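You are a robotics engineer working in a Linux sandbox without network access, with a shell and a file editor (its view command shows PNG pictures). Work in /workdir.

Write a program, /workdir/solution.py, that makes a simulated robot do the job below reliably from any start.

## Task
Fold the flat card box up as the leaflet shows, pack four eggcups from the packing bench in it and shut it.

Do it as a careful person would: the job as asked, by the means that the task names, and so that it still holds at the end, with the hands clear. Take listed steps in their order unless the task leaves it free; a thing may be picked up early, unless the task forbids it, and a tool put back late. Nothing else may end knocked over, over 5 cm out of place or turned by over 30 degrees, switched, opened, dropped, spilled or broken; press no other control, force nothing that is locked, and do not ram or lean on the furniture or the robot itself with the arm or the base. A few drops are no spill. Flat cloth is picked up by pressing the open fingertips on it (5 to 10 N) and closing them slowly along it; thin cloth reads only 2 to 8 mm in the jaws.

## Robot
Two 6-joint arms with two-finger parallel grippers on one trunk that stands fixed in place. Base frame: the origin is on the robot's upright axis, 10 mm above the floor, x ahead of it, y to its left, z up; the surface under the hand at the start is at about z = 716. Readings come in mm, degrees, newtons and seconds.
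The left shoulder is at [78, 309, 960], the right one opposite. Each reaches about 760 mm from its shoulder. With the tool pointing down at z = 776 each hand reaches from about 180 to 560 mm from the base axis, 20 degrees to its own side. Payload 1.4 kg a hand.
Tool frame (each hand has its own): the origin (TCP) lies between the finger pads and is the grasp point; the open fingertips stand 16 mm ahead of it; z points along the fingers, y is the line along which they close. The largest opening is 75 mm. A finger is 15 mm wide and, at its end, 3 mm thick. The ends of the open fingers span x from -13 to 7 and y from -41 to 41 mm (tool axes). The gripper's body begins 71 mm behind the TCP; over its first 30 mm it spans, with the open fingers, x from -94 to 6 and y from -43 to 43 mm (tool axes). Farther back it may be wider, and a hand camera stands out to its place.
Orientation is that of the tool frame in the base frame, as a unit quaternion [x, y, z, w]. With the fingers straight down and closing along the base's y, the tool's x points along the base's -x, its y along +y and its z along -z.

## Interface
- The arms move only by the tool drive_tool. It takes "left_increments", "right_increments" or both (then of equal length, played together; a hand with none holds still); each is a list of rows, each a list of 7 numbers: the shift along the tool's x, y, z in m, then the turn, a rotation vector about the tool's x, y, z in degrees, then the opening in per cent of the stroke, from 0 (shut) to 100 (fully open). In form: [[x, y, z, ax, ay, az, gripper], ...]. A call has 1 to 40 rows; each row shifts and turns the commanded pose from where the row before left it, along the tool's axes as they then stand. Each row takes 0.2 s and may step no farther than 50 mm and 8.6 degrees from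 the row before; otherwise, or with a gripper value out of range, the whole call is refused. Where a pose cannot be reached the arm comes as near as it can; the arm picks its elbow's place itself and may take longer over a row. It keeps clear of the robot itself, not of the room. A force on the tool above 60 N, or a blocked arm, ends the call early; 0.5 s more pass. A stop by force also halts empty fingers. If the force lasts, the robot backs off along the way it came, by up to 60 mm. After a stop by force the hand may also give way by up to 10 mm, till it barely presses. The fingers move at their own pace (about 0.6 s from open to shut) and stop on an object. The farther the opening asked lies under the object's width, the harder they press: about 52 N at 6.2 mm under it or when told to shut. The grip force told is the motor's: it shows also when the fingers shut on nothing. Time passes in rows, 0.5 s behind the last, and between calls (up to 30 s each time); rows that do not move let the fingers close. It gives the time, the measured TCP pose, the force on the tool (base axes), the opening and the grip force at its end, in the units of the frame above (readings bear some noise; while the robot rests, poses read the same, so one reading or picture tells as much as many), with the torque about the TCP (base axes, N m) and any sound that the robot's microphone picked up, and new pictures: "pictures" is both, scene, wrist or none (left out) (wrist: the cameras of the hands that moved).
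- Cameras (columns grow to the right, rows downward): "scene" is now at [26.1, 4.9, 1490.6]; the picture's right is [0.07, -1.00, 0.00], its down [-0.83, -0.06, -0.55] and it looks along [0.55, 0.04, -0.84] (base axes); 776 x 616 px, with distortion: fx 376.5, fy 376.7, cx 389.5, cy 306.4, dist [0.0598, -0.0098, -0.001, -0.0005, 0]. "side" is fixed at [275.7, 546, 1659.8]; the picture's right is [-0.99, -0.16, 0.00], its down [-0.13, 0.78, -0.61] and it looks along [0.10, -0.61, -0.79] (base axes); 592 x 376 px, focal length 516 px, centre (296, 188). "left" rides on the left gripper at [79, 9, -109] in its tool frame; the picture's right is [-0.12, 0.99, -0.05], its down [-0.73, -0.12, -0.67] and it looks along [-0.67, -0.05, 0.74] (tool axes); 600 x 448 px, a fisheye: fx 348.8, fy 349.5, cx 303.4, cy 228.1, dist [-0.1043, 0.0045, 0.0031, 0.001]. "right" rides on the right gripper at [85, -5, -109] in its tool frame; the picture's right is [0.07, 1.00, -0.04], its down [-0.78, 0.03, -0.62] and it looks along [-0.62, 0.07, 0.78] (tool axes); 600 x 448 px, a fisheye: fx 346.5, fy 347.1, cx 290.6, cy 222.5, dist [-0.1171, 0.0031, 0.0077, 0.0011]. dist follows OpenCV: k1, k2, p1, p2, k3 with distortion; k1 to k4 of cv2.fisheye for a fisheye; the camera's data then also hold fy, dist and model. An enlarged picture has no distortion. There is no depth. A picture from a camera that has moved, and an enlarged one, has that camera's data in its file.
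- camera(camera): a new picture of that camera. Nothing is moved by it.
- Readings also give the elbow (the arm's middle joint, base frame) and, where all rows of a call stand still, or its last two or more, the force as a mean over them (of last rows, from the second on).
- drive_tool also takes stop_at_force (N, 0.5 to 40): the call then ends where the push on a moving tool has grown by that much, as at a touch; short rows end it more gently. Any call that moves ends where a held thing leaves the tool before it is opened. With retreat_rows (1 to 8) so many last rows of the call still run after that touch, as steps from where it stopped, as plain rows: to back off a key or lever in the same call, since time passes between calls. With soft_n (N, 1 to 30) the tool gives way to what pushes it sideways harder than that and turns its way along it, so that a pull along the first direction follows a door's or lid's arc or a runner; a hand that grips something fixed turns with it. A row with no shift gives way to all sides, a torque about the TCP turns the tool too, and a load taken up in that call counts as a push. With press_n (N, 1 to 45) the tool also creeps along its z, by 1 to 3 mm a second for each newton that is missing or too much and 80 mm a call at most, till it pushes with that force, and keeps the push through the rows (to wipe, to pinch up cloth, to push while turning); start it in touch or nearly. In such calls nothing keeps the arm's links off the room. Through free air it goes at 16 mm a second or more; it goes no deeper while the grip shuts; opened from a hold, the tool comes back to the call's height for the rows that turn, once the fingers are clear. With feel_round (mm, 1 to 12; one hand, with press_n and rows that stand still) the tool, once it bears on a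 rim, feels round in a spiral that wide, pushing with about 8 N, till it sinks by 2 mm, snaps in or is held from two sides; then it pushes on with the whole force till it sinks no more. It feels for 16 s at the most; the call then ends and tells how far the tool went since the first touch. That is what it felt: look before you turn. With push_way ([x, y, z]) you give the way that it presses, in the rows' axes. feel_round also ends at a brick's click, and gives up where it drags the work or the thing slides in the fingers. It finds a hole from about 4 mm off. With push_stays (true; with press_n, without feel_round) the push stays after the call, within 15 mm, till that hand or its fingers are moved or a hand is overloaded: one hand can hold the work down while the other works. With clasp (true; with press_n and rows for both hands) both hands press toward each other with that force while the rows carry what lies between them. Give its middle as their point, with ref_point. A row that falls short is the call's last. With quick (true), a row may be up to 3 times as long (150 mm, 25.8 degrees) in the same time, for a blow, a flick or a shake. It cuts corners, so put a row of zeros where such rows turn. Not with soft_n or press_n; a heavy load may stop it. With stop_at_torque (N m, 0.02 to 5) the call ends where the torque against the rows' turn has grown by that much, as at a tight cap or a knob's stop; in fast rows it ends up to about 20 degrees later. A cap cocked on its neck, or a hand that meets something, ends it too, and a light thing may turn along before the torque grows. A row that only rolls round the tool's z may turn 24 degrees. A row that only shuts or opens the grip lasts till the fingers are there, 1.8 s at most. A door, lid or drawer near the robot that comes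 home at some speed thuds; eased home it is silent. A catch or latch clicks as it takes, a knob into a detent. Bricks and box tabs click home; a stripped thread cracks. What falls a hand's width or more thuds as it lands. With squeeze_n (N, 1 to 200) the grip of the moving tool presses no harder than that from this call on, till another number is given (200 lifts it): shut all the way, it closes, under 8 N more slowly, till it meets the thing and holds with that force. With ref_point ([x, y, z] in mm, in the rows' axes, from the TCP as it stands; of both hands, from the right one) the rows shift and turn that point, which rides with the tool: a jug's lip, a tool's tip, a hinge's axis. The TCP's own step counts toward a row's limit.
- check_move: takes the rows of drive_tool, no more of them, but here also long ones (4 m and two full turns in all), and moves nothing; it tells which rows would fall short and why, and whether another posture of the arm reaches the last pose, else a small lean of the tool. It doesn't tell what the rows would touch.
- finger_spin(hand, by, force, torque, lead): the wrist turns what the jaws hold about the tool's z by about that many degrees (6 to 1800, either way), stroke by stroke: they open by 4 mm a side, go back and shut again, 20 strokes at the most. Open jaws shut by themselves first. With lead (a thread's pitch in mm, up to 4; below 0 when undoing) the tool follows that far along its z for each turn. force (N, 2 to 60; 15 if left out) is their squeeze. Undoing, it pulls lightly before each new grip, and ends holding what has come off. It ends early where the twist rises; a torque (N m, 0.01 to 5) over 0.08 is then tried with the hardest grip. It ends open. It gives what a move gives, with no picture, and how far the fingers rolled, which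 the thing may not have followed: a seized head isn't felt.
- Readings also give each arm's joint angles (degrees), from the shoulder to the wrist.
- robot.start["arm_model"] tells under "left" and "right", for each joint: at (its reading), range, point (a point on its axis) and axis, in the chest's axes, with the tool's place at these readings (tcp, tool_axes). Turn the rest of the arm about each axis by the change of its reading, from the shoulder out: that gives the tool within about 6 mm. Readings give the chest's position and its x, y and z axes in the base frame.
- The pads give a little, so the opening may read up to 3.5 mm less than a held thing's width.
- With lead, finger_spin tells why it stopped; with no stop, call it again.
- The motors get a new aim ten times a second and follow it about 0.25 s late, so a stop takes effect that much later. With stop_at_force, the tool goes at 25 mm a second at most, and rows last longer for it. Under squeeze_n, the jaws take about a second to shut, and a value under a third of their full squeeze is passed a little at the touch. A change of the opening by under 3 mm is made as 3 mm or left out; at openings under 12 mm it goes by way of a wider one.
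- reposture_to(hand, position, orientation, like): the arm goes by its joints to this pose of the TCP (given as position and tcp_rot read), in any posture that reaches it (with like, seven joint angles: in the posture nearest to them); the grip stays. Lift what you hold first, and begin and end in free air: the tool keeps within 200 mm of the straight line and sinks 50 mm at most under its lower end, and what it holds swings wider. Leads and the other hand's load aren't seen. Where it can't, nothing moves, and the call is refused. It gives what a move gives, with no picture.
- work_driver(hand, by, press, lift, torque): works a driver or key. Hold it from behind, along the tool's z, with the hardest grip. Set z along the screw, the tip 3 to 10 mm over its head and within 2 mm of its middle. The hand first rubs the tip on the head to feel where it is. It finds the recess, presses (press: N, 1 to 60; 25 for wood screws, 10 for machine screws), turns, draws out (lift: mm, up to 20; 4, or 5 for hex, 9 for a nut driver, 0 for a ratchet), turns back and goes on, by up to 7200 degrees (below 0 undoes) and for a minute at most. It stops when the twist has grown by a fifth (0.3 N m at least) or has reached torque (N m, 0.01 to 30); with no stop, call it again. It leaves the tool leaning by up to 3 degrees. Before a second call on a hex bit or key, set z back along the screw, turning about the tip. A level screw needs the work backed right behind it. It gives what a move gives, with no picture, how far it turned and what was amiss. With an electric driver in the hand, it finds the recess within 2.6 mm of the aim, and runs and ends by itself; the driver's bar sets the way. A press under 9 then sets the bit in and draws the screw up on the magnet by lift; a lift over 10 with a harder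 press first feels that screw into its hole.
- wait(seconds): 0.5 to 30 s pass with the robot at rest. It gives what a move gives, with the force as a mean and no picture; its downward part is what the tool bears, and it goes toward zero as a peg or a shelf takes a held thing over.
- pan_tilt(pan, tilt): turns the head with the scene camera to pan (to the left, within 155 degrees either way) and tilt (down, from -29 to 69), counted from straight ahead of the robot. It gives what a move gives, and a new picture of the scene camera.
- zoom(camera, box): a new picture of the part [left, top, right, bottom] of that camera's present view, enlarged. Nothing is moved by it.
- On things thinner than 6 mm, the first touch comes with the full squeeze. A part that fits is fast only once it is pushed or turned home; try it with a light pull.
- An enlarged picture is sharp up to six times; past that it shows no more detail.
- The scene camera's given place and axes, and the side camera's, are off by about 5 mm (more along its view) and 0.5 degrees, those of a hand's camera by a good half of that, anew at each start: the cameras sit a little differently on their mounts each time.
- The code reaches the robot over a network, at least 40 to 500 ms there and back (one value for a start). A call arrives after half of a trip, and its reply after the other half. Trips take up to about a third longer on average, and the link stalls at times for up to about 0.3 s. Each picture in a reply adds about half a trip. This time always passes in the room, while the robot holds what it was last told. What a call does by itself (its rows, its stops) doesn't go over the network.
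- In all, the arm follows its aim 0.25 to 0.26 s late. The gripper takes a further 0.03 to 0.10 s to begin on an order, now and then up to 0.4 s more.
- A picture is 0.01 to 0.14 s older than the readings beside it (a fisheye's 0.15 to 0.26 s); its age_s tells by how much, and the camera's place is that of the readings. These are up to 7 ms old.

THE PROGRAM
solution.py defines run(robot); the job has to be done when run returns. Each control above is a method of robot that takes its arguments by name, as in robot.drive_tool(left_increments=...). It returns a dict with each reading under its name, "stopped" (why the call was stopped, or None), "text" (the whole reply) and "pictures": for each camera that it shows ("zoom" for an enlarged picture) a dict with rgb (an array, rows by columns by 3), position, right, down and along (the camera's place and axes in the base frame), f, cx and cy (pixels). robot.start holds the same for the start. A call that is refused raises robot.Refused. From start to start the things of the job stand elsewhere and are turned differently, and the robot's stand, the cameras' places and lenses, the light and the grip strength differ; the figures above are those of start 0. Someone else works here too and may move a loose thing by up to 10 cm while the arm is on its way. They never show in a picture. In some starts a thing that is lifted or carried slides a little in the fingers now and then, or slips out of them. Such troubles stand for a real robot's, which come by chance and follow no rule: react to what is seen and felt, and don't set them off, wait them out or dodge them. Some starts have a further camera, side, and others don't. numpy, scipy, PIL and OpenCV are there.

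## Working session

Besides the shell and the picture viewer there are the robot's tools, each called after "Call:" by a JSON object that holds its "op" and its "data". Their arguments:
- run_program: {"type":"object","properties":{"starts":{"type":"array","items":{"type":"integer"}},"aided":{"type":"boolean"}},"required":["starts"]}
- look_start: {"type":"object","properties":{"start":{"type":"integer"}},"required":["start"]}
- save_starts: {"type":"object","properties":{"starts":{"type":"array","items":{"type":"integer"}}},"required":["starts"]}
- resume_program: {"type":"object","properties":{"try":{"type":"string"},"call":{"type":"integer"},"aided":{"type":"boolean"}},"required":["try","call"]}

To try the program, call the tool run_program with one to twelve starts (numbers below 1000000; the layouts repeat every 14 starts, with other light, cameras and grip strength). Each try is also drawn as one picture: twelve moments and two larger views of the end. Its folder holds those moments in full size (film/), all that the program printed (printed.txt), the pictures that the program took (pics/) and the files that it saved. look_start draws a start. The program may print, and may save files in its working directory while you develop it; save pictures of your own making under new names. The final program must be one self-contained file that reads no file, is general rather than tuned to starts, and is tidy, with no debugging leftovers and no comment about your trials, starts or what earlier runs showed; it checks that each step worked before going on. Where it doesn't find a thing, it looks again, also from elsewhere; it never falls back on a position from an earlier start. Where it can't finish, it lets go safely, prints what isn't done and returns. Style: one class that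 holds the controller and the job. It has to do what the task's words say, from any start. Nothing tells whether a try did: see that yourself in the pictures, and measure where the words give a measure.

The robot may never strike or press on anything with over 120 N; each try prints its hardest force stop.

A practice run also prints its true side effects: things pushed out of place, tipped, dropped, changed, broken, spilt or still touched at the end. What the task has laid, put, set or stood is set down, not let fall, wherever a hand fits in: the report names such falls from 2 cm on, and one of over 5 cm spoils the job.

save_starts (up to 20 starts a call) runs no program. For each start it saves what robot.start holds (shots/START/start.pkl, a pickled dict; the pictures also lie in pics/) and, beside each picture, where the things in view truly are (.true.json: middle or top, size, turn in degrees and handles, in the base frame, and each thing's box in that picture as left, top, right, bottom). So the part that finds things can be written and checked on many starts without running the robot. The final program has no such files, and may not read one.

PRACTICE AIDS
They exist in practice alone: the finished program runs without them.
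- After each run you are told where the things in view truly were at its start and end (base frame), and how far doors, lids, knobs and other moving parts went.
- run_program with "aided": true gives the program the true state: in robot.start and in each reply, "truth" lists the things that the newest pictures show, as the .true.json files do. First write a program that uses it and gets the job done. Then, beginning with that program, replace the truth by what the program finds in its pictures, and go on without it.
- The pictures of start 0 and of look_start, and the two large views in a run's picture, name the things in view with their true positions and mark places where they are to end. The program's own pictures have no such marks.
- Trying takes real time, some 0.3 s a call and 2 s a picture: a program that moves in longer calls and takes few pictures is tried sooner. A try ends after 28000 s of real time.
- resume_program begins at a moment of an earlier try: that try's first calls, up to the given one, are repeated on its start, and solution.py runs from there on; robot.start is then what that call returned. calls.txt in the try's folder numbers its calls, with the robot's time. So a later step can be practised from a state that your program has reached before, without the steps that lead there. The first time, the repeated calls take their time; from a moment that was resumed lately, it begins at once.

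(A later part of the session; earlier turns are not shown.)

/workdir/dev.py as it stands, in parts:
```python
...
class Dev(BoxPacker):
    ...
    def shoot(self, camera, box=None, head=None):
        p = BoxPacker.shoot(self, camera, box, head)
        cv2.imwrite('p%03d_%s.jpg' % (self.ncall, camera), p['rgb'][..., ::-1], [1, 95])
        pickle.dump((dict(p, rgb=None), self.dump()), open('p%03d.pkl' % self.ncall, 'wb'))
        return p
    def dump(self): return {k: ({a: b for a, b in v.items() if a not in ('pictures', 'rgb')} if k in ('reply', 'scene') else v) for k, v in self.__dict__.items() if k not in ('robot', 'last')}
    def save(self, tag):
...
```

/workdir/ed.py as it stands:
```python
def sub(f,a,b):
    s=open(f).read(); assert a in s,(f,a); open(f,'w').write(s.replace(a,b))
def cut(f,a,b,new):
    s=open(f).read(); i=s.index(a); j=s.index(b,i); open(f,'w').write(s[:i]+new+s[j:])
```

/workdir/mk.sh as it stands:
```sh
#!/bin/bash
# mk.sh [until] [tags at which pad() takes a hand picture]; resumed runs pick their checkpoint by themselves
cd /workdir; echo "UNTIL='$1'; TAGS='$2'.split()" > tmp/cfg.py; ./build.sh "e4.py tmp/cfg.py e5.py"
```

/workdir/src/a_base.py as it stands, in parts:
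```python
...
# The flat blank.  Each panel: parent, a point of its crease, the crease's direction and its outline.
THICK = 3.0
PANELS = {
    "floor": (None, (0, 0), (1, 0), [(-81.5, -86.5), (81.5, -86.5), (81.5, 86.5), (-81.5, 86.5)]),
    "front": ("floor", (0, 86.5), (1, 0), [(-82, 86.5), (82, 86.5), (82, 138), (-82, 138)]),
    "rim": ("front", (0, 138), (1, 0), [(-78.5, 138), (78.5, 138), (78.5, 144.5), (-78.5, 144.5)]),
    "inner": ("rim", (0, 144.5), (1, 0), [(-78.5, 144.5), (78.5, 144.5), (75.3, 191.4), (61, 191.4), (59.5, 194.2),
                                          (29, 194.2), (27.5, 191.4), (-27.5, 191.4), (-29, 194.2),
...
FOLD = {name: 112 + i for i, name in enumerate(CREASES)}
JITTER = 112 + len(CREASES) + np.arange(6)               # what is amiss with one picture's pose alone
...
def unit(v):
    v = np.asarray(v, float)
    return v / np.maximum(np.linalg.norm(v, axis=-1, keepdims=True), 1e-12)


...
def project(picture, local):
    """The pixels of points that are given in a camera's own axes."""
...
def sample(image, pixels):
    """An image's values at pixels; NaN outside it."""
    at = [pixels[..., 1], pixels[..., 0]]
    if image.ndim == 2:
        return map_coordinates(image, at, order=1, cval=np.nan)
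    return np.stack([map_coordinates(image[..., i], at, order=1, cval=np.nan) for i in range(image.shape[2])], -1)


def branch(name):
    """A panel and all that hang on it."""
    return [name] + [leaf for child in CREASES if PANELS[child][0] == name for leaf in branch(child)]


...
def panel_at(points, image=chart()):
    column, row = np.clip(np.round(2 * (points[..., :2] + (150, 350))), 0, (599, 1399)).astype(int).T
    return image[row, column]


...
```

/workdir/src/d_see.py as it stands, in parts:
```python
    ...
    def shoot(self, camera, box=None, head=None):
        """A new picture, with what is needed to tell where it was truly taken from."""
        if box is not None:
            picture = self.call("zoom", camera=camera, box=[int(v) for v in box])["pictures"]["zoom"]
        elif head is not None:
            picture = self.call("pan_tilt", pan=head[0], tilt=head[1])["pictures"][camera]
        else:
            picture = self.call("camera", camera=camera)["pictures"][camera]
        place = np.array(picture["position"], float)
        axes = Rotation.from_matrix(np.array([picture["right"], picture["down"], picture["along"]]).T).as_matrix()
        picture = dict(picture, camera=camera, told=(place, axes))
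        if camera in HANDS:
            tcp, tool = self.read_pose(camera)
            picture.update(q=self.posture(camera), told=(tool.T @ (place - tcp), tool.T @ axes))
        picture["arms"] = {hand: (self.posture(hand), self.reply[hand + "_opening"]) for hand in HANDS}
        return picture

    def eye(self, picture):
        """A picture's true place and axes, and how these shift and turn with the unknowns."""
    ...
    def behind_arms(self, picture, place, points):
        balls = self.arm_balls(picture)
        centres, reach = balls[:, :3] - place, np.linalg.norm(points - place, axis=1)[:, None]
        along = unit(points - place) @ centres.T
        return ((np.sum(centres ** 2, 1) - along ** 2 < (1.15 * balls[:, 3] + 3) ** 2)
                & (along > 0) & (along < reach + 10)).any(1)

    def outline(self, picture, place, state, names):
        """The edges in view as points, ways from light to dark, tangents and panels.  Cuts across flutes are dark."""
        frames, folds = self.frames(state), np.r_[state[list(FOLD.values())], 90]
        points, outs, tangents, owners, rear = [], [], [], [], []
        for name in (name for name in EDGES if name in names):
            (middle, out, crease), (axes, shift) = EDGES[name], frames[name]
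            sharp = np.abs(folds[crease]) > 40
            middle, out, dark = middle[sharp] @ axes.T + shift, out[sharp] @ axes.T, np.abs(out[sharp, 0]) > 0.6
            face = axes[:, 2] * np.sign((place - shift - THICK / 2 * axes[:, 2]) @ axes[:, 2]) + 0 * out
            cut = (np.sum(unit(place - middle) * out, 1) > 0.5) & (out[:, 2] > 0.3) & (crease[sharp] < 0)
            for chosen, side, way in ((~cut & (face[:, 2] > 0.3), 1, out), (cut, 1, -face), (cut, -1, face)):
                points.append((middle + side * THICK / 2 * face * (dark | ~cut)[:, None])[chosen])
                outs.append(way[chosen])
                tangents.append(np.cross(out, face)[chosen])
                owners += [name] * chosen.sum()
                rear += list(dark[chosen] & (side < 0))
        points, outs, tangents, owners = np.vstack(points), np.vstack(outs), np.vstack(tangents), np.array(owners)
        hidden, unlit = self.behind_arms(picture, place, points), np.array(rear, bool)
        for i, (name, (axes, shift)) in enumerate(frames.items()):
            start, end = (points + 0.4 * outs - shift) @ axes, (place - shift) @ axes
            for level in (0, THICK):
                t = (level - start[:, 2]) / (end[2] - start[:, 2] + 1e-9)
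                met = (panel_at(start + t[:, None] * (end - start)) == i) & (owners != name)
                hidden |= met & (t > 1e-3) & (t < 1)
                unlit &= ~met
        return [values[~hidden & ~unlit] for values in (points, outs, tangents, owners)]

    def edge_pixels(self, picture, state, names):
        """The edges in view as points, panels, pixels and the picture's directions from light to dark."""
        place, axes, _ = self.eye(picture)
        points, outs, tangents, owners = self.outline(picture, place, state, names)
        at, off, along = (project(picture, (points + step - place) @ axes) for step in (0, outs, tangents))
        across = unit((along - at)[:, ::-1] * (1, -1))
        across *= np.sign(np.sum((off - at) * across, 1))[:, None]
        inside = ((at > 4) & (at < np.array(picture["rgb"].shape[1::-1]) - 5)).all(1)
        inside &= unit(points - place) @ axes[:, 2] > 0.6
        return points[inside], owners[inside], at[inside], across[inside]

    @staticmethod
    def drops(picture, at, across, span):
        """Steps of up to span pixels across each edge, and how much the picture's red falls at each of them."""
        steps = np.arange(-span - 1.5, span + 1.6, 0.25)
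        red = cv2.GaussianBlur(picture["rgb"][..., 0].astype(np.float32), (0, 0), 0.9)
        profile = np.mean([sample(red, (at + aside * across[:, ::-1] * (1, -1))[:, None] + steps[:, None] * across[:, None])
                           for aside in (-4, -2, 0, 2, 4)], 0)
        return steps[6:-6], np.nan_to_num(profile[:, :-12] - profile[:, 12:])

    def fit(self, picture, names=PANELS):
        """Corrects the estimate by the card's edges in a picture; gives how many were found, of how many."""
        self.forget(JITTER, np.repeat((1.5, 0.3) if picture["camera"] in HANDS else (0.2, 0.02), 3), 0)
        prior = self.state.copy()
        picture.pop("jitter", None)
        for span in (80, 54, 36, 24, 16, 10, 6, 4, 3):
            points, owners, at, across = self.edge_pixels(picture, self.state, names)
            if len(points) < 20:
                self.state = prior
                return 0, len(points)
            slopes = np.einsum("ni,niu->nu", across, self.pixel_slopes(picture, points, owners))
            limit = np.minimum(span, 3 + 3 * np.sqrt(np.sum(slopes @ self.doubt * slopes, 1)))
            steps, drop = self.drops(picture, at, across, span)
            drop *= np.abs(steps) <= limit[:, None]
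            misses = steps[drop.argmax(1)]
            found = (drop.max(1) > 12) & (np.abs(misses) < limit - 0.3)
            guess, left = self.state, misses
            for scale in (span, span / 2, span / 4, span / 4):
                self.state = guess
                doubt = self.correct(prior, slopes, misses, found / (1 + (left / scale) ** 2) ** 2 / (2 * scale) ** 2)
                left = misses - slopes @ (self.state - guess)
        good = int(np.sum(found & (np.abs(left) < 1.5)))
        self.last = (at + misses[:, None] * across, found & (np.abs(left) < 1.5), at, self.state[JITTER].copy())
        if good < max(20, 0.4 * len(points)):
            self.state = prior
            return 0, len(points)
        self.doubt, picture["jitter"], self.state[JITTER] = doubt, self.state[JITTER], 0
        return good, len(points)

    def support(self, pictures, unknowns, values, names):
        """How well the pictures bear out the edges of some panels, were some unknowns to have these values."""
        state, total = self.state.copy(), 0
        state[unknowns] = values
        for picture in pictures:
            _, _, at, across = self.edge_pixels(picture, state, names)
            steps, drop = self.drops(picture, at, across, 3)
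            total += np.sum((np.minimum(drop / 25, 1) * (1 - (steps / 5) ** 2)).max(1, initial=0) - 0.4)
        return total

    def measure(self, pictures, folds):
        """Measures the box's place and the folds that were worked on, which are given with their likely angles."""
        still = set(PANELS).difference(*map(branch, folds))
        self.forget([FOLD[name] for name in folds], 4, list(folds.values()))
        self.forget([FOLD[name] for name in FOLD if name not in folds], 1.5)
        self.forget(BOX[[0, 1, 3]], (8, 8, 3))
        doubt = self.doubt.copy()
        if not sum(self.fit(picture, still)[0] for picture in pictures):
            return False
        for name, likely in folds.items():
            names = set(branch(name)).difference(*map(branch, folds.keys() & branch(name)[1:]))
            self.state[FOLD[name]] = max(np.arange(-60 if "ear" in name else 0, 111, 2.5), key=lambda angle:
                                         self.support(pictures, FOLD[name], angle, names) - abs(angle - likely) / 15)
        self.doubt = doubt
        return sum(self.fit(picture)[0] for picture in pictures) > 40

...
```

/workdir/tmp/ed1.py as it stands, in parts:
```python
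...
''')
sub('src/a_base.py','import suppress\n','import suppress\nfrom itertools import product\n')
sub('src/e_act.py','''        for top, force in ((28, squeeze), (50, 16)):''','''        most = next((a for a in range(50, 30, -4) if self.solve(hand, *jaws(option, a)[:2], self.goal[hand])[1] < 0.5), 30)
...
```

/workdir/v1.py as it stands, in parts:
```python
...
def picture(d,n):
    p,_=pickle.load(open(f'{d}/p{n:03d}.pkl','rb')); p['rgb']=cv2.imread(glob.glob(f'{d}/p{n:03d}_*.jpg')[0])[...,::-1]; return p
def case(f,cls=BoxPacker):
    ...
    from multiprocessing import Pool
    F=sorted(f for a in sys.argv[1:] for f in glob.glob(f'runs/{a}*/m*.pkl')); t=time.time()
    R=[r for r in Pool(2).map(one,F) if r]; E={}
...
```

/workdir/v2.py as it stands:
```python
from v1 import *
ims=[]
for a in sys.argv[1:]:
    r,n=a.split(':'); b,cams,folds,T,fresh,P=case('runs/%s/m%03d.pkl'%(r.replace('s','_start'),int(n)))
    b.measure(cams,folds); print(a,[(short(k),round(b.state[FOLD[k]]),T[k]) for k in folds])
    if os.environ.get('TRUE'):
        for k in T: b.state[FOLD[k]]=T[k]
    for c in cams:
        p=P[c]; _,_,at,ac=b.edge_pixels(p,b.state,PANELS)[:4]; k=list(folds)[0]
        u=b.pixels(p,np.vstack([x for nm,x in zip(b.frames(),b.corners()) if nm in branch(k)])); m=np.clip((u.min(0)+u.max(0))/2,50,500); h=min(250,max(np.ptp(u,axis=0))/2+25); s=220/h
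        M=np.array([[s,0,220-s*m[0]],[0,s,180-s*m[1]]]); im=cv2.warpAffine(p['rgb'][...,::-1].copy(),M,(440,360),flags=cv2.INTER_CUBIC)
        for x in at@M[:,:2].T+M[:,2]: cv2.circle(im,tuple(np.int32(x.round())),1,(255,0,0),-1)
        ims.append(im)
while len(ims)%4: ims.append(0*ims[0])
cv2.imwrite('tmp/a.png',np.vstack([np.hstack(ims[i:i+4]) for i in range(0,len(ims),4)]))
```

View /workdir/tmp/a.png

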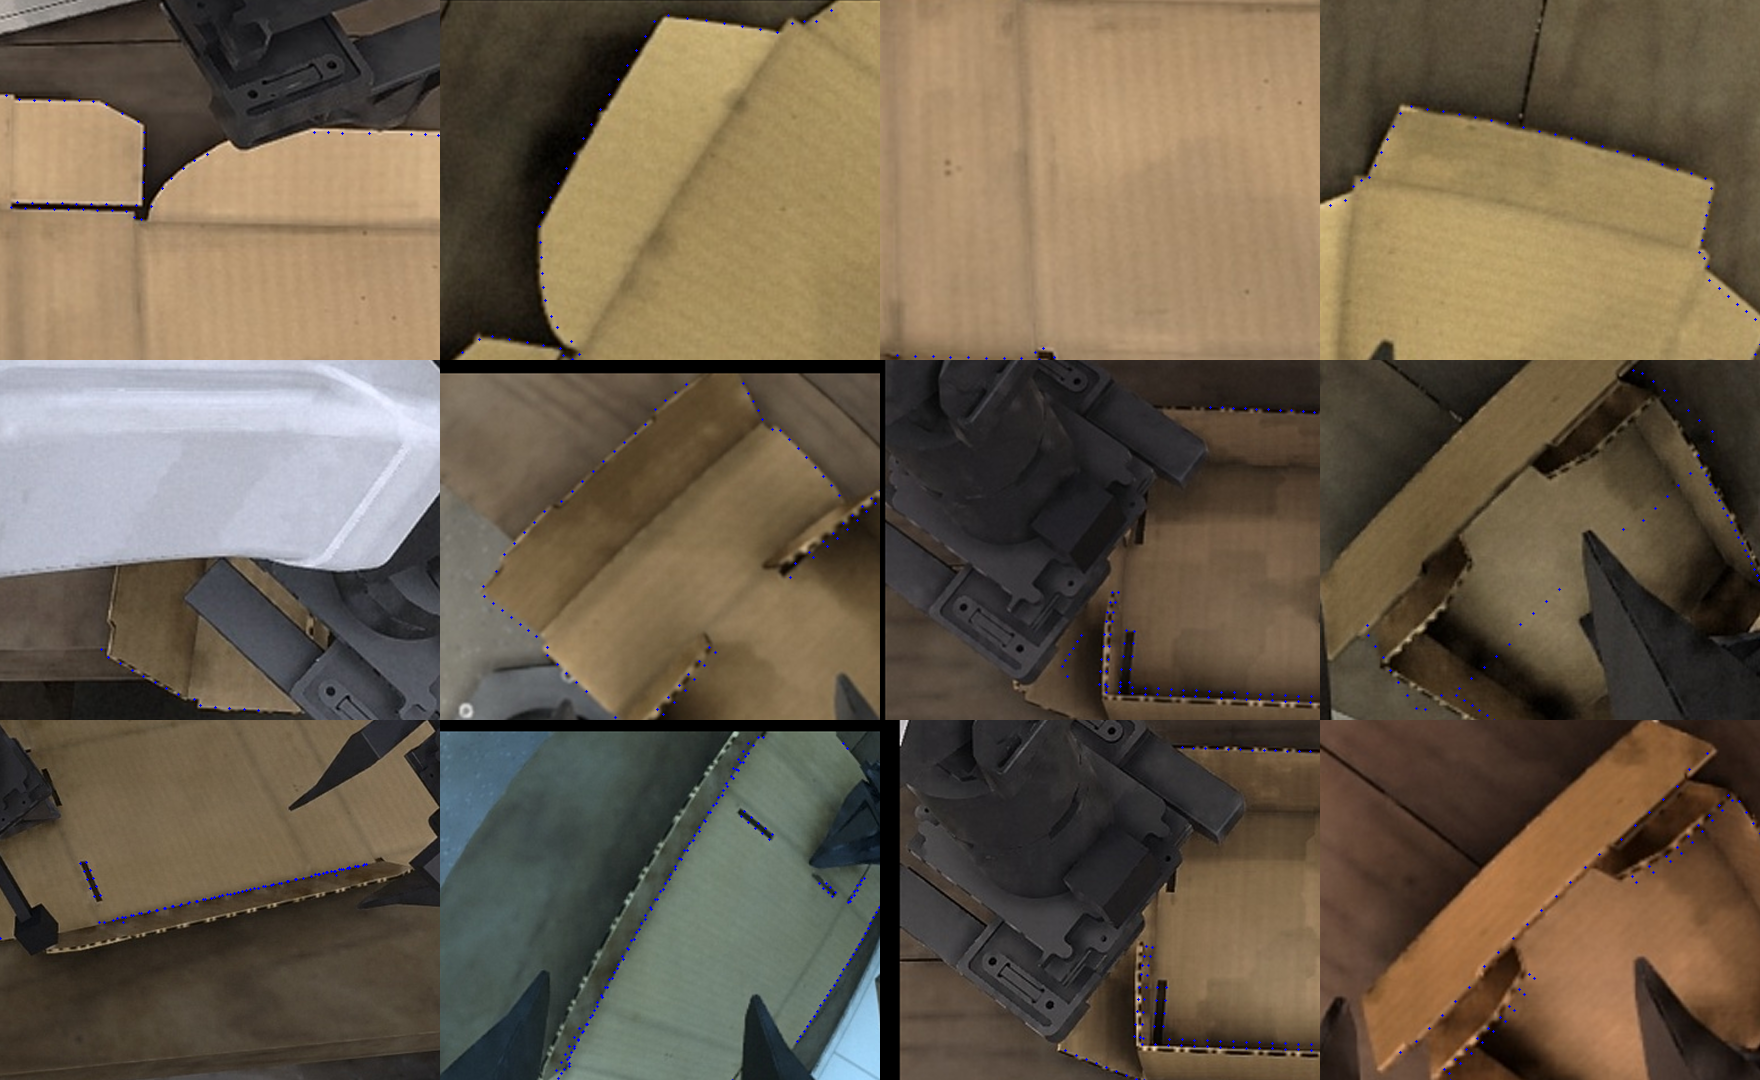

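```bash
cd /workdir && cat > tmp/p.py <<'E'
from ed import *
f='src/d_see.py'
cut(f,'    def outline(','    def fit(','''    def outline(self, picture, place, state, names):
        """The edges in view: points, ways from light to dark, tangents, panels, and which are cuts that show flutes."""
        frames, folds, rows = self.frames(state), np.r_[state[list(FOLD.values())], 90], []
        for name in (name for name in EDGES if name in names):
            (middle, flat, crease), (axes, shift) = EDGES[name], frames[name]
            middle, out = middle @ axes.T + shift, flat @ axes.T
            face = axes[:, 2] * np.sign((place - shift - THICK / 2 * axes[:, 2]) @ axes[:, 2]) + 0 * out
            cut = (np.sum(unit(place - middle) * out, 1) > CUTV) & (out[:, 2] > CUTZ) & (crease < 0)
            fluted = cut & (np.abs(flat[:, 0]) > 0.6)
            plain = ~cut & (face[:, 2] > FACEZ) & (np.abs(folds[crease]) > 40)
            for chosen, depth, way in ((plain, THICK / 2, out), (cut, 0, -face), (cut & ~fluted, 0, face)):
                rows.append([values[chosen] for values in
                             (middle + depth * face, way, np.cross(out, face), np.full(len(out), name), fluted)])
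        points, outs, _, owners, _ = columns = [np.concatenate(column) for column in zip(*rows)]
        hidden = self.behind_arms(picture, place, points)
        for i, (name, (axes, shift)) in enumerate(frames.items()):
            start, end = (points + 0.4 * outs - shift) @ axes, (place - shift) @ axes
            for level in (0, THICK):
                t = (level - start[:, 2]) / (end[2] - start[:, 2] + 1e-9)
                hidden |= (t > 1e-3) & (t < 1) & (panel_at(start + t[:, None] * (end - start)) == i) & (owners != name)
        return [column[~hidden] for column in columns]

    def contrasts(self, picture, state, names, span):
        """The edges in view (points, panels, ways across them in the picture) and their contrast at steps across."""
        place, axes, _ = self.eye(picture)
        points, outs, tangents, owners, fluted = self.outline(picture, place, state, names)
        at, off, along = (project(picture, (points + step - place) @ axes) for step in (0, outs, tangents))
        along = unit(along - at)
        across = along[:, ::-1] * (1, -1)
        across *= np.sign(np.sum((off - at) * across, 1))[:, None]
        inside = ((at > 8) & (at < np.array(picture["red"].shape[::-1]) - 9)).all(1)
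        inside &= unit(points - place) @ axes[:, 2] > 0.6
        steps = np.arange(-span - 1.5, span + 1.6, 0.25)
        strips = np.array([sample(picture["red"], (at + aside * along)[:, None] + steps[:, None] * across[:, None])
                           for aside in range(-6, 7, 2)])
        drop = strips.mean(0)[:, :-12] - strips.mean(0)[:, 12:]
        contrast = np.nan_to_num(np.where(fluted[:, None], TEX * strips.std(0)[:, 6:-6], drop))
        self.at = at[inside]  # DEV
        return points[inside], owners[inside], across[inside], steps[6:-6], contrast[inside]

''')
sub(f,'''            points, owners, at, across = self.edge_pixels(picture, self.state, names)
''','''            points, owners, across, steps, contrast = self.contrasts(picture, self.state, names, span)
''')
sub(f,'''            steps, drop = self.drops(picture, at, across, span)
            drop *= np.abs(steps) <= limit[:, None]
            misses = steps[drop.argmax(1)]
            found = (drop.max(1) > 12)''','''            contrast *= np.abs(steps) <= limit[:, None]
            misses = steps[contrast.argmax(1)]
            found = (contrast.max(1) > 12)''')
sub(f,'''        self.last = (at + misses[:, None] * across, found & (np.abs(left) < 1.5), at, self.state[JITTER].copy())
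''','')
sub(f,'''            _, _, at, across = self.edge_pixels(picture, state, names)
            steps, drop = self.drops(picture, at, across, 3)
            total += np.sum((np.minimum(drop / 25, 1)''','''            *_, steps, contrast = self.contrasts(picture, state, names, 3)
            total += np.sum((np.minimum(contrast / 25, 1)''')
sub(f,'''        picture = dict(picture, camera=camera, told=(place, axes))
''','''        red = cv2.GaussianBlur(picture["rgb"][..., 0].astype(np.float32), (0, 0), 0.9)
        picture = dict(picture, camera=camera, told=(place, axes), red=red)
''')
sub(f,'''            names = set(branch(name)).difference(*map(branch, folds.keys() & branch(name)[1:]))
''','')
sub(f,'angle, names) - abs','angle, branch(name)) - abs')
sub('dev.py',"dict(p, rgb=None)","dict(p, rgb=None, red=None)")
sub('dev.py',"('pictures', 'rgb')","('pictures', 'rgb', 'red')")
sub('v1.py',"[...,::-1]; return p","[...,::-1]; p['red']=cv2.GaussianBlur(p['rgb'][..., 0].astype(np.float32), (0, 0), 0.9); return p")
sub('v2.py',"_,_,at,ac=b.edge_pixels(p,b.state,PANELS)[:4];","b.contrasts(p,b.state,PANELS,3); at=b.at;")
sub('src/a_base.py','THICK = 3.0\n','THICK = 3.0\nimport os; CUTV, CUTZ, FACEZ, TEX = map(float, os.environ.get("VAR", ".5,.6,.3,1.5").split(","))  # DEV\n')
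sub('v1.py',"F=sorted(f for a in sys.argv[1:] for f in glob.glob(f'runs/{a}*/m*.pkl'));","F=sorted(f for a in sys.argv[1:] for f in glob.glob(f'runs/{a}*/m*.pkl')); F=[f for f in F if not any(s in f and lo<int(f[-7:-4])<hi for s,lo,hi in (('067_start1/',265,999),('067_start13',420,999),('067_start5',260,420),('065_start4',640,999),('067_start7',490,999),('067_start4',580,999)))];")
E
./py tmp/p.py; ./mk.sh; for v in .5,.6,.3,1.5 .5,.6,-.4,1.5 .5,.6,.3,1; do VAR=$v ./py v1.py 067 065_start4 058| cut -c1-1500; done
```

```text
058s4:272 FFE=-20(-14) | 065s4:426 NFE=-19(-36) | 067s10:111 LOST NS=57(31) | 067s10:455 NFE=105(86) | 067s10:466 NFE=108(88) | 067s10:486 inner=67(50) | 067s10:524 front=76(52) inner=22(72) | 067s13:346 NFE=-19(-13) | 067s13:408 front=13(-0) inner=34(53) | 067s13:417 front=13(-0) inner=34(53) | 067s4:501 inner=64(50) | 067s5:220 inner=66(53) | 067s5:434 FW=13(22) | 067s5:505 NW=-7(0) | 067s7:237 flap=21(27) | 067s7:367 inner=68(49) | 067s7:489 LOST NW=95(28)
144 cases 96s inner n26 0.1±2.8 FS n35 -0.1±0.5 FW n15 0.2±1.6 NS n37 0.4±1.0 NW n11 -2.5±1.3 flap n14 -3.4±2.5 FFE n14 1.8±1.9 FBE n14 0.2±0.6 NFE n13 2.1±3.2 NBE n12 0.3±0.7 front n13 1.5±1.9 back n4 -0.1±0.2
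058s4:306 NBE=3(86) | 065s4:448 NBE=4(86) | 067s10:111 LOST NS=57(31) | 067s10:455 NFE=5(86) | 067s10:466 NFE=108(88) | 067s10:524 front=77(52) inner=18(72) | 067s13:408 front=25(-0) inner=24(53) | 067s13:417 inner=42(53) | 067s4:383 FFE=-2(-9) | 067s4:438 NBE=3(86) | 067s5:220 inner=65(53) | 067s5:434 FW=13(22) | 067s5:505 NW=-7(0) | 067s7:237 flap=21(27) | 067s7:489 LOST NW=95(28)
144 cases 103s inner n26 -0.4±2.2 FS n35 0.2±0.6 FW n15 0.2±1.6 NS n37 -0.1±0.8 NW n11 -2.5±1.3 flap n14 -3.4±2.5 FFE n14 1.2±1.9 FBE n14 -0.4±0.6 NFE n13 0.9±2.6 NBE n12 0.6±0.8 front n13 1.0±1.4 back n4 -0.6±0.1
058s4:272 FFE=-20(-14) | 058s4:429 NW=107(95) | 065s4:426 NFE=-20(-36) | 067s10:111 LOST NS=57(31) | 067s10:455 NFE=108(86) | 067s10:466 NFE=108(88) | 067s10:486 inner=67(50) | 067s10:524 front=76(52) inner=22(72) | 067s13:346 NS=111(87) | 067s13:388 FS=107(91) | 067s13:408 front=14(-0) inner=34(53) | 067s13:417 front=26(-0) inner=23(53) | 067s5:220 inner=66(53) | 067s5:434 FW=13(22) | 067s5:505 NW=-7(0) | 067s7:237 flap=21(27) | 067s7:294 NS=111(87) | 067s7:367 inner=68(49) | 067s7:489 LOST NW=95(28)
144 cases 96s inner n26 -0.7±3.2 FS n35 -0.1±0.5 FW n15 0.2±1.6 NS n37 0.3±1.0 NW n11 -2.6±1.4 flap n14 -3.4±2.6 FFE n14 1.9±2.3 FBE n14 0.3±0.4 NFE n13 2.7±3.5 NBE n12 0.3±0.8 front n13 2.2±2.6 back n4 -0.0±0.3
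```

```bash
cd /workdir && cat > tmp/p.py <<'E'
from ed import *
f='src/d_see.py'
cut(f,'    def support(','    def measure(','''    def support(self, pictures, name, angle):
        """How well the pictures bear out the card's edges, were a crease folded to this angle."""
        state, total = self.state.copy(), 0
        state[FOLD[name]] = angle
        for picture in pictures:
            *_, steps, contrast = self.contrasts(picture, state, PANELS, 3)
            total += np.sum((np.minimum(contrast / 25, 1) * (1 - (steps / 5) ** 2)).max(1, initial=0) - 0.4)
        return total

''')
sub(f,'self.support(pictures, FOLD[name], angle, branch(name))','self.support(pictures, name, angle)')
E
./py tmp/p.py; ./mk.sh; for v in .5,.6,-.4,2 .5,.6,.3,2; do VAR=$v ./py v1.py 067 065_start4 058| cut -c1-1500; done;  VAR=.5,.6,-.4,2 ./py v2.py 067s10:466 067s10:524
```

```text
065s4:448 NBE=7(86) | 067s10:111 LOST NS=57(31) | 067s10:455 NFE=110(86) | 067s10:466 NFE=108(88) | 067s10:524 front=76(52) inner=22(72) | 067s13:408 front=25(-0) inner=24(53) | 067s13:417 inner=42(53) | 067s4:353 NW=-51(23) | 067s4:383 FFE=-2(-9) | 067s5:220 inner=65(53) | 067s5:434 FW=13(22) | 067s5:505 NW=-7(0) | 067s7:237 flap=21(27) | 067s7:489 LOST NW=95(28)
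144 cases 161s inner n26 -0.4±2.6 FS n35 0.2±0.6 FW n15 0.2±1.6 NS n37 -0.1±0.8 NW n11 -2.5±2.0 flap n14 -3.4±2.5 FFE n14 1.4±2.1 FBE n14 -0.4±0.6 NFE n13 0.9±5.5 NBE n12 0.5±0.9 front n13 1.7±2.6 back n4 -0.6±0.1
067s10:111 LOST NS=57(31) | 067s10:455 NFE=92(86) | 067s10:486 inner=67(50) | 067s10:524 front=76(52) inner=22(72) | 067s13:346 NFE=-19(-13) | 067s13:408 front=13(-0) inner=34(53) | 067s13:417 front=13(-0) inner=34(53) | 067s4:353 NW=-51(23) | 067s5:220 inner=66(53) | 067s5:434 FW=13(22) | 067s5:505 NW=-7(0) | 067s7:237 flap=21(27) | 067s7:273 FFE=-18(-9) | 067s7:336 FFE=74(84) | 067s7:367 inner=68(49) | 067s7:489 LOST NW=95(28)
144 cases 149s inner n26 -0.1±2.9 FS n35 -0.1±0.5 FW n15 0.2±1.6 NS n37 0.3±0.8 NW n11 -2.5±2.0 flap n14 -3.4±2.5 FFE n14 0.8±2.1 FBE n14 0.3±1.3 NFE n13 2.1±2.7 NBE n12 0.4±1.0 front n13 2.0±2.3 back n4 -0.1±0.2
067s10:466 [('NS', 85, 84.8), ('NFE', 108, 87.8)]
067s10:524 [('front', 73, 52.0), ('inner', 17, 72.1)]
```

View /workdir/tmp/a.png

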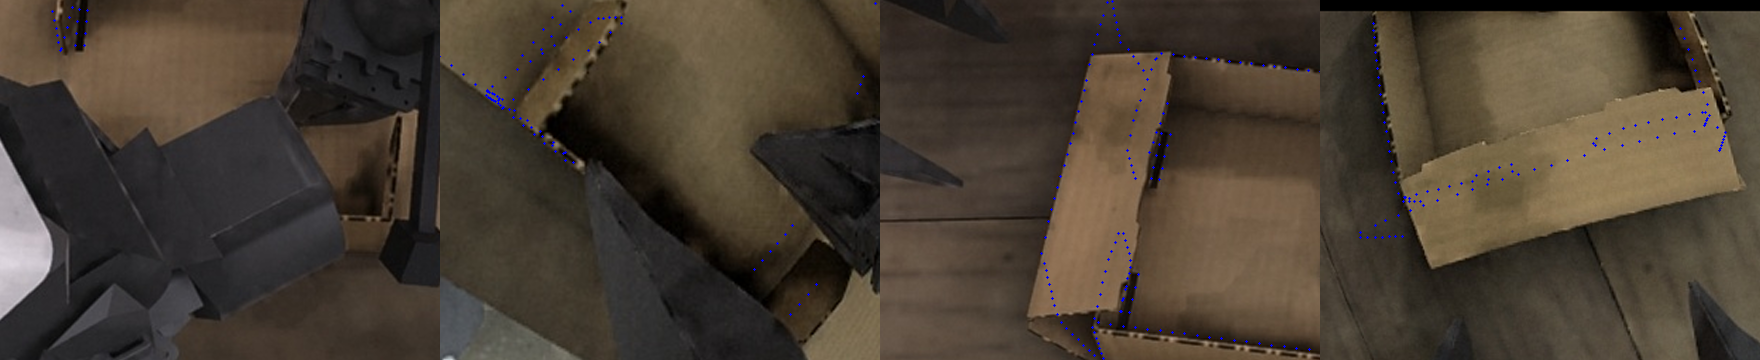

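```bash
cd /workdir && cat > tmp/p.py <<'E'
from ed import *
f='src/d_see.py'
sub(f,'self.contrasts(picture, state, PANELS, 3)','self.contrasts(picture, state, branch(name), 3)')
sub(f,'> CUTV','> 0.5'); sub(f,'> CUTZ','> 0.6'); sub(f,'> FACEZ','> (0.3 if "ear" in name else -0.4)'); sub(f,'TEX * ','2 * ')
cut('src/a_base.py','import os; CUTV','PANELS = {','')
E
./py tmp/p.py; ./mk.sh; ./py v1.py 067 065_start4 058| cut -c1-1500; for s in 4 7 10; do echo "# $s"; ./lg.sh 067_start$s | sed -n '/checkpoint tuck_ears/,/PRINT/p' | cut -c1-110 | sed -n '1,22p'; done
```

```text
058s4:272 FFE=-20(-14) | 058s4:429 NW=108(95) | 067s10:111 LOST NS=57(31) | 067s10:455 NFE=98(86) | 067s10:466 NFE=108(88) | 067s10:524 front=76(52) inner=22(72) | 067s13:346 NFE=-19(-13) | 067s13:408 front=13(-0) inner=34(53) | 067s13:417 front=13(-0) inner=34(53) | 067s5:220 inner=65(53) | 067s5:434 FW=13(22) | 067s5:505 NW=-7(0) | 067s7:237 flap=21(27) | 067s7:273 FFE=-18(-9) | 067s7:489 LOST NW=95(28)
144 cases 95s inner n26 -0.5±2.2 FS n35 -0.2±0.6 FW n15 0.2±1.6 NS n37 0.4±1.0 NW n11 -2.5±1.3 flap n14 -3.4±2.5 FFE n14 1.1±1.5 FBE n14 0.6±1.0 NFE n13 2.1±2.7 NBE n12 0.3±1.3 front n13 1.2±1.3 back n4 -0.2±0.5
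# 4
== checkpoint tuck_ears call 483 t 1188.8 T[389 -3 718 2 t0] inner=20.8 flap=68.6? FS=84.0 FFE=83.8 FBE=83.6 F
 . 487 up u -14.9 v 0 z 90.6 Fu -1.9 Fv 0.1 Fz -2.1 g 0.0 39
 . 488 off u 72.6 v 2 z 54.1 Fu 0.8 Fv -0.0 Fz 1.3 g 0.0 39
490 LOOK s151/229 l69/138 [393.3 -2.5 2.2] err [4.7 0.1 -0.2] front=49(44) inner=16(23) 
 . 496 pinch u 45.4 v 7 z 61.0 Fu 1.0 Fv 1.1 Fz 3.5 g 2.1 50
 . 498 broken u 41.1 v 6 z 44.2 Fu 0.8 Fv 0.3 Fz -1.4 g 2.1 50
 . 499 up u 21.2 v 7 z 71.0 Fu -1.4 Fv 0.7 Fz 1.3 g 2.1 50
 . 500 off u -0.5 v 6 z 101.1 Fu -0.1 Fv 0.6 Fz 1.4 g 59.8 0
501 LOOK s99/140 l58/143 [393.2 -2.7 2.2] err [4.6 -0.1 -0.2] front=47(45) inner=43(50) 
 . 507 s 0 u 27.6 v -13 z 72.3 Fu -0.2 Fv 0.1 Fz -0.4 g 47.7 0
 . 508 s 4 u -27.6 v -14 z 48.8 Fu 0.2 Fv -0.6 Fz -5.2 g 28.1 0
 . 509 shut u -11.8 v -16 z 37.2 Fu -0.0 Fv -0.3 Fz -9.3 g 12.0 25
 . 512 stop u -7.9 v 37 z 5.6 Fu 0.5 Fv 0.5 Fz -7.9 g 0.0 34
 . 512 left u -8.9 v -15 z 34.9 Fu -0.1 Fv -0.1 Fz -8.2 g 8.5 29
 . 513 up u -17.5 v -14 z 68.0 Fu -0.0 Fv -0.0 Fz -0.3 g 26.4 0
 . 514 10 u -6.1 v -15 z 57.7 Fu -0.1 Fv -0.1 Fz -11.0 g 0.0 35
 . 515 20 u -6.4 v -15 z 57.9 Fu -0.2 Fv -0.2 Fz -22.4 g 0.0 35
 . 516 30 u -3.6 v -11 z 53.5 Fu 0.1 Fv 0.1 Fz -31.3 g 0.0 35
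 . 517 40 u -3.9 v -11 z 54.4 Fu 0.3 Fv 0.4 Fz -41.3 g 0.0 35
 . 518 off u -5.1 v -12 z 73.3 Fu -0.0 Fv -0.3 Fz 0.0 g 0.0 35
 . 519 off u -5.0 v -12 z 73.2 Fu -0.0 Fv -0.3 Fz 0.1 g 0.0 34
PRINT While trying to raise the front wall and roll the inner wall into its slots: the tabs have not clicked i
# 7
== checkpoint tuck_ears call 349 t 847.3 T[405 -13 732 -2 t0] inner=27.2 flap=27.3? FS=84.8 FFE=84.4 FBE=84.2 
 . 353 up u -13.6 v 3 z 87.7 Fu -1.6 Fv -0.1 Fz -0.8 g 0.0 40
 . 354 off u 72.4 v 2 z 56.5 Fu 0.2 Fv -0.3 Fz 0.2 g 0.0 39
356 LOOK s167/227 l58/127 [403.6 -12.1 -2.5] err [-1.2 1.1 -0.5] front=45(44) inner=29(28) 
 . 362 pinch u 47.1 v 8 z 59.0 Fu 1.0 Fv 1.5 Fz 3.4 g 2.2 55
 . 364 broken u 40.0 v 6 z 45.0 Fu 1.1 Fv -0.3 Fz -2.2 g 2.2 56
 . 365 up u 19.9 v 7 z 71.9 Fu -1.1 Fv 0.1 Fz 0.3 g 2.2 55
 . 366 off u -0.4 v 7 z 102.8 Fu 0.0 Fv 0.5 Fz 1.2 g 59.7 0
367 LOOK s110/141 l0/144 [403.3 -12. -2.5] err [-1.5 1.2 -0.5] front=46(44) inner=40(49) 
 . 373 s 0 u 27.9 v -12 z 71.9 Fu 0.0 Fv 0.6 Fz -0.3 g 47.5 0
 . 374 s 4 u -21.4 v -9 z 52.0 Fu -1.2 Fv -1.2 Fz -6.1 g 27.8 0
 . 375 shut u -18.2 v -12 z 45.4 Fu -0.3 Fv -1.5 Fz -13.5 g 19.2 25
 . 378 stop u -17.8 v 36 z 4.5 Fu 5.1 Fv -0.2 Fz -9.6 g 0.0 36
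 . 378 left u -11.2 v -12 z 45.0 Fu -0.7 Fv -1.2 Fz -13.3 g 14.6 26
 . 379 up u -15.2 v -11 z 66.5 Fu -0.3 Fv -0.2 Fz -0.2 g 25.7 0
 . 380 10 u -6.5 v -11 z 53.9 Fu 0.3 Fv 0.1 Fz -8.6 g 0.0 43
 . 381 20 u -6.8 v -12 z 54.1 Fu 0.2 Fv 0.1 Fz -19.7 g 0.0 42
 . 382 30 u -5.1 v -8 z 49.2 Fu 0.5 Fv 0.4 Fz -28.2 g 0.0 42
 . 383 40 u -5.1 v -8 z 49.8 Fu 0.7 Fv 0.7 Fz -38.1 g 0.0 42
 . 384 off u -4.7 v -11 z 72.8 Fu 0.1 Fv 0.2 Fz 1.7 g 0.0 42
 . 385 off u -4.9 v -10 z 72.6 Fu 0.2 Fv 0.2 Fz 1.6 g 0.0 42
PRINT While trying to raise the front wall and roll the inner wall into its slots: the tabs have not clicked i
# 10
== checkpoint tuck_ears call 468 t 1151.0 T[404 -2 729 -2 t0] inner=20.8 flap=32.4? FS=88.0 FFE=86.3 FBE=82.1 
 . 472 up u -13.7 v -0 z 87.7 Fu -2.5 Fv 0.0 Fz -2.9 g 0.0 39
 . 473 off u 73.5 v 2 z 55.8 Fu -0.6 Fv 0.1 Fz -1.6 g 0.0 40
475 LOOK s52/66 l72/156 [398.4 6. -2.7] err [-5.8 8.4 -0.2] front=47(46) inner=27(22) 
 . 481 pinch u 48.4 v 8 z 58.7 Fu -1.4 Fv -1.3 Fz -2.1 g 2.1 48
 . 483 broken u 36.6 v 11 z 39.4 Fu 1.0 Fv -0.0 Fz 1.9 g 2.1 48
 . 484 up u 20.8 v 10 z 70.2 Fu -1.2 Fv 0.8 Fz 3.6 g 2.1 48
 . 485 off u -0.0 v 8 z 101.6 Fu 0.0 Fv 0.4 Fz 2.1 g 59.9 0
486 LOOK s101/141 l0/153 [398.7 5.3 -2.8] err [-5.3 7.7 -0.2] front=30(43) inner=52(50) 
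 choose roll_hem left 30 room -5 box-5
 . 492 s 0 u 28.4 v -14 z 71.4 Fu 0.0 Fv 1.0 Fz -1.0 g 47.9 0
 . 493 s 4 u -22.7 v -11 z 45.5 Fu -1.1 Fv -2.5 Fz -5.1 g 28.5 6
 . 494 shut u -14.5 v -12 z 23.8 Fu 1.0 Fv 0.1 Fz -5.0 g 13.5 26
 !! gap 8 trunk 76
 !! gap 10 trunk 77
 . 497 stop u -5.8 v 42 z 5.7 Fu -0.2 Fv 0.1 Fz -7.0 g 0.0 39
 . 497 left u -5.9 v -9 z 22.1 Fu 0.7 Fv 0.7 Fz -3.9 g 8.4 30
 !! gap 7 trunk 77
 . 498 up u -14.1 v -7 z 64.3 Fu 0.5 Fv 0.6 Fz 2.0 g 26.4 0
 . 499 10 u -5.3 v -10 z 54.7 Fu 0.8 Fv 0.8 Fz -8.1 g 0.0 35
 . 500 20 u -9.1 v -8 z 50.5 Fu 1.3 Fv 1.0 Fz -18.2 g 0.0 36
 . 501 30 u -12.5 v -6 z 44.9 Fu 2.2 Fv 2.3 Fz -24.1 g 0.0 35
```

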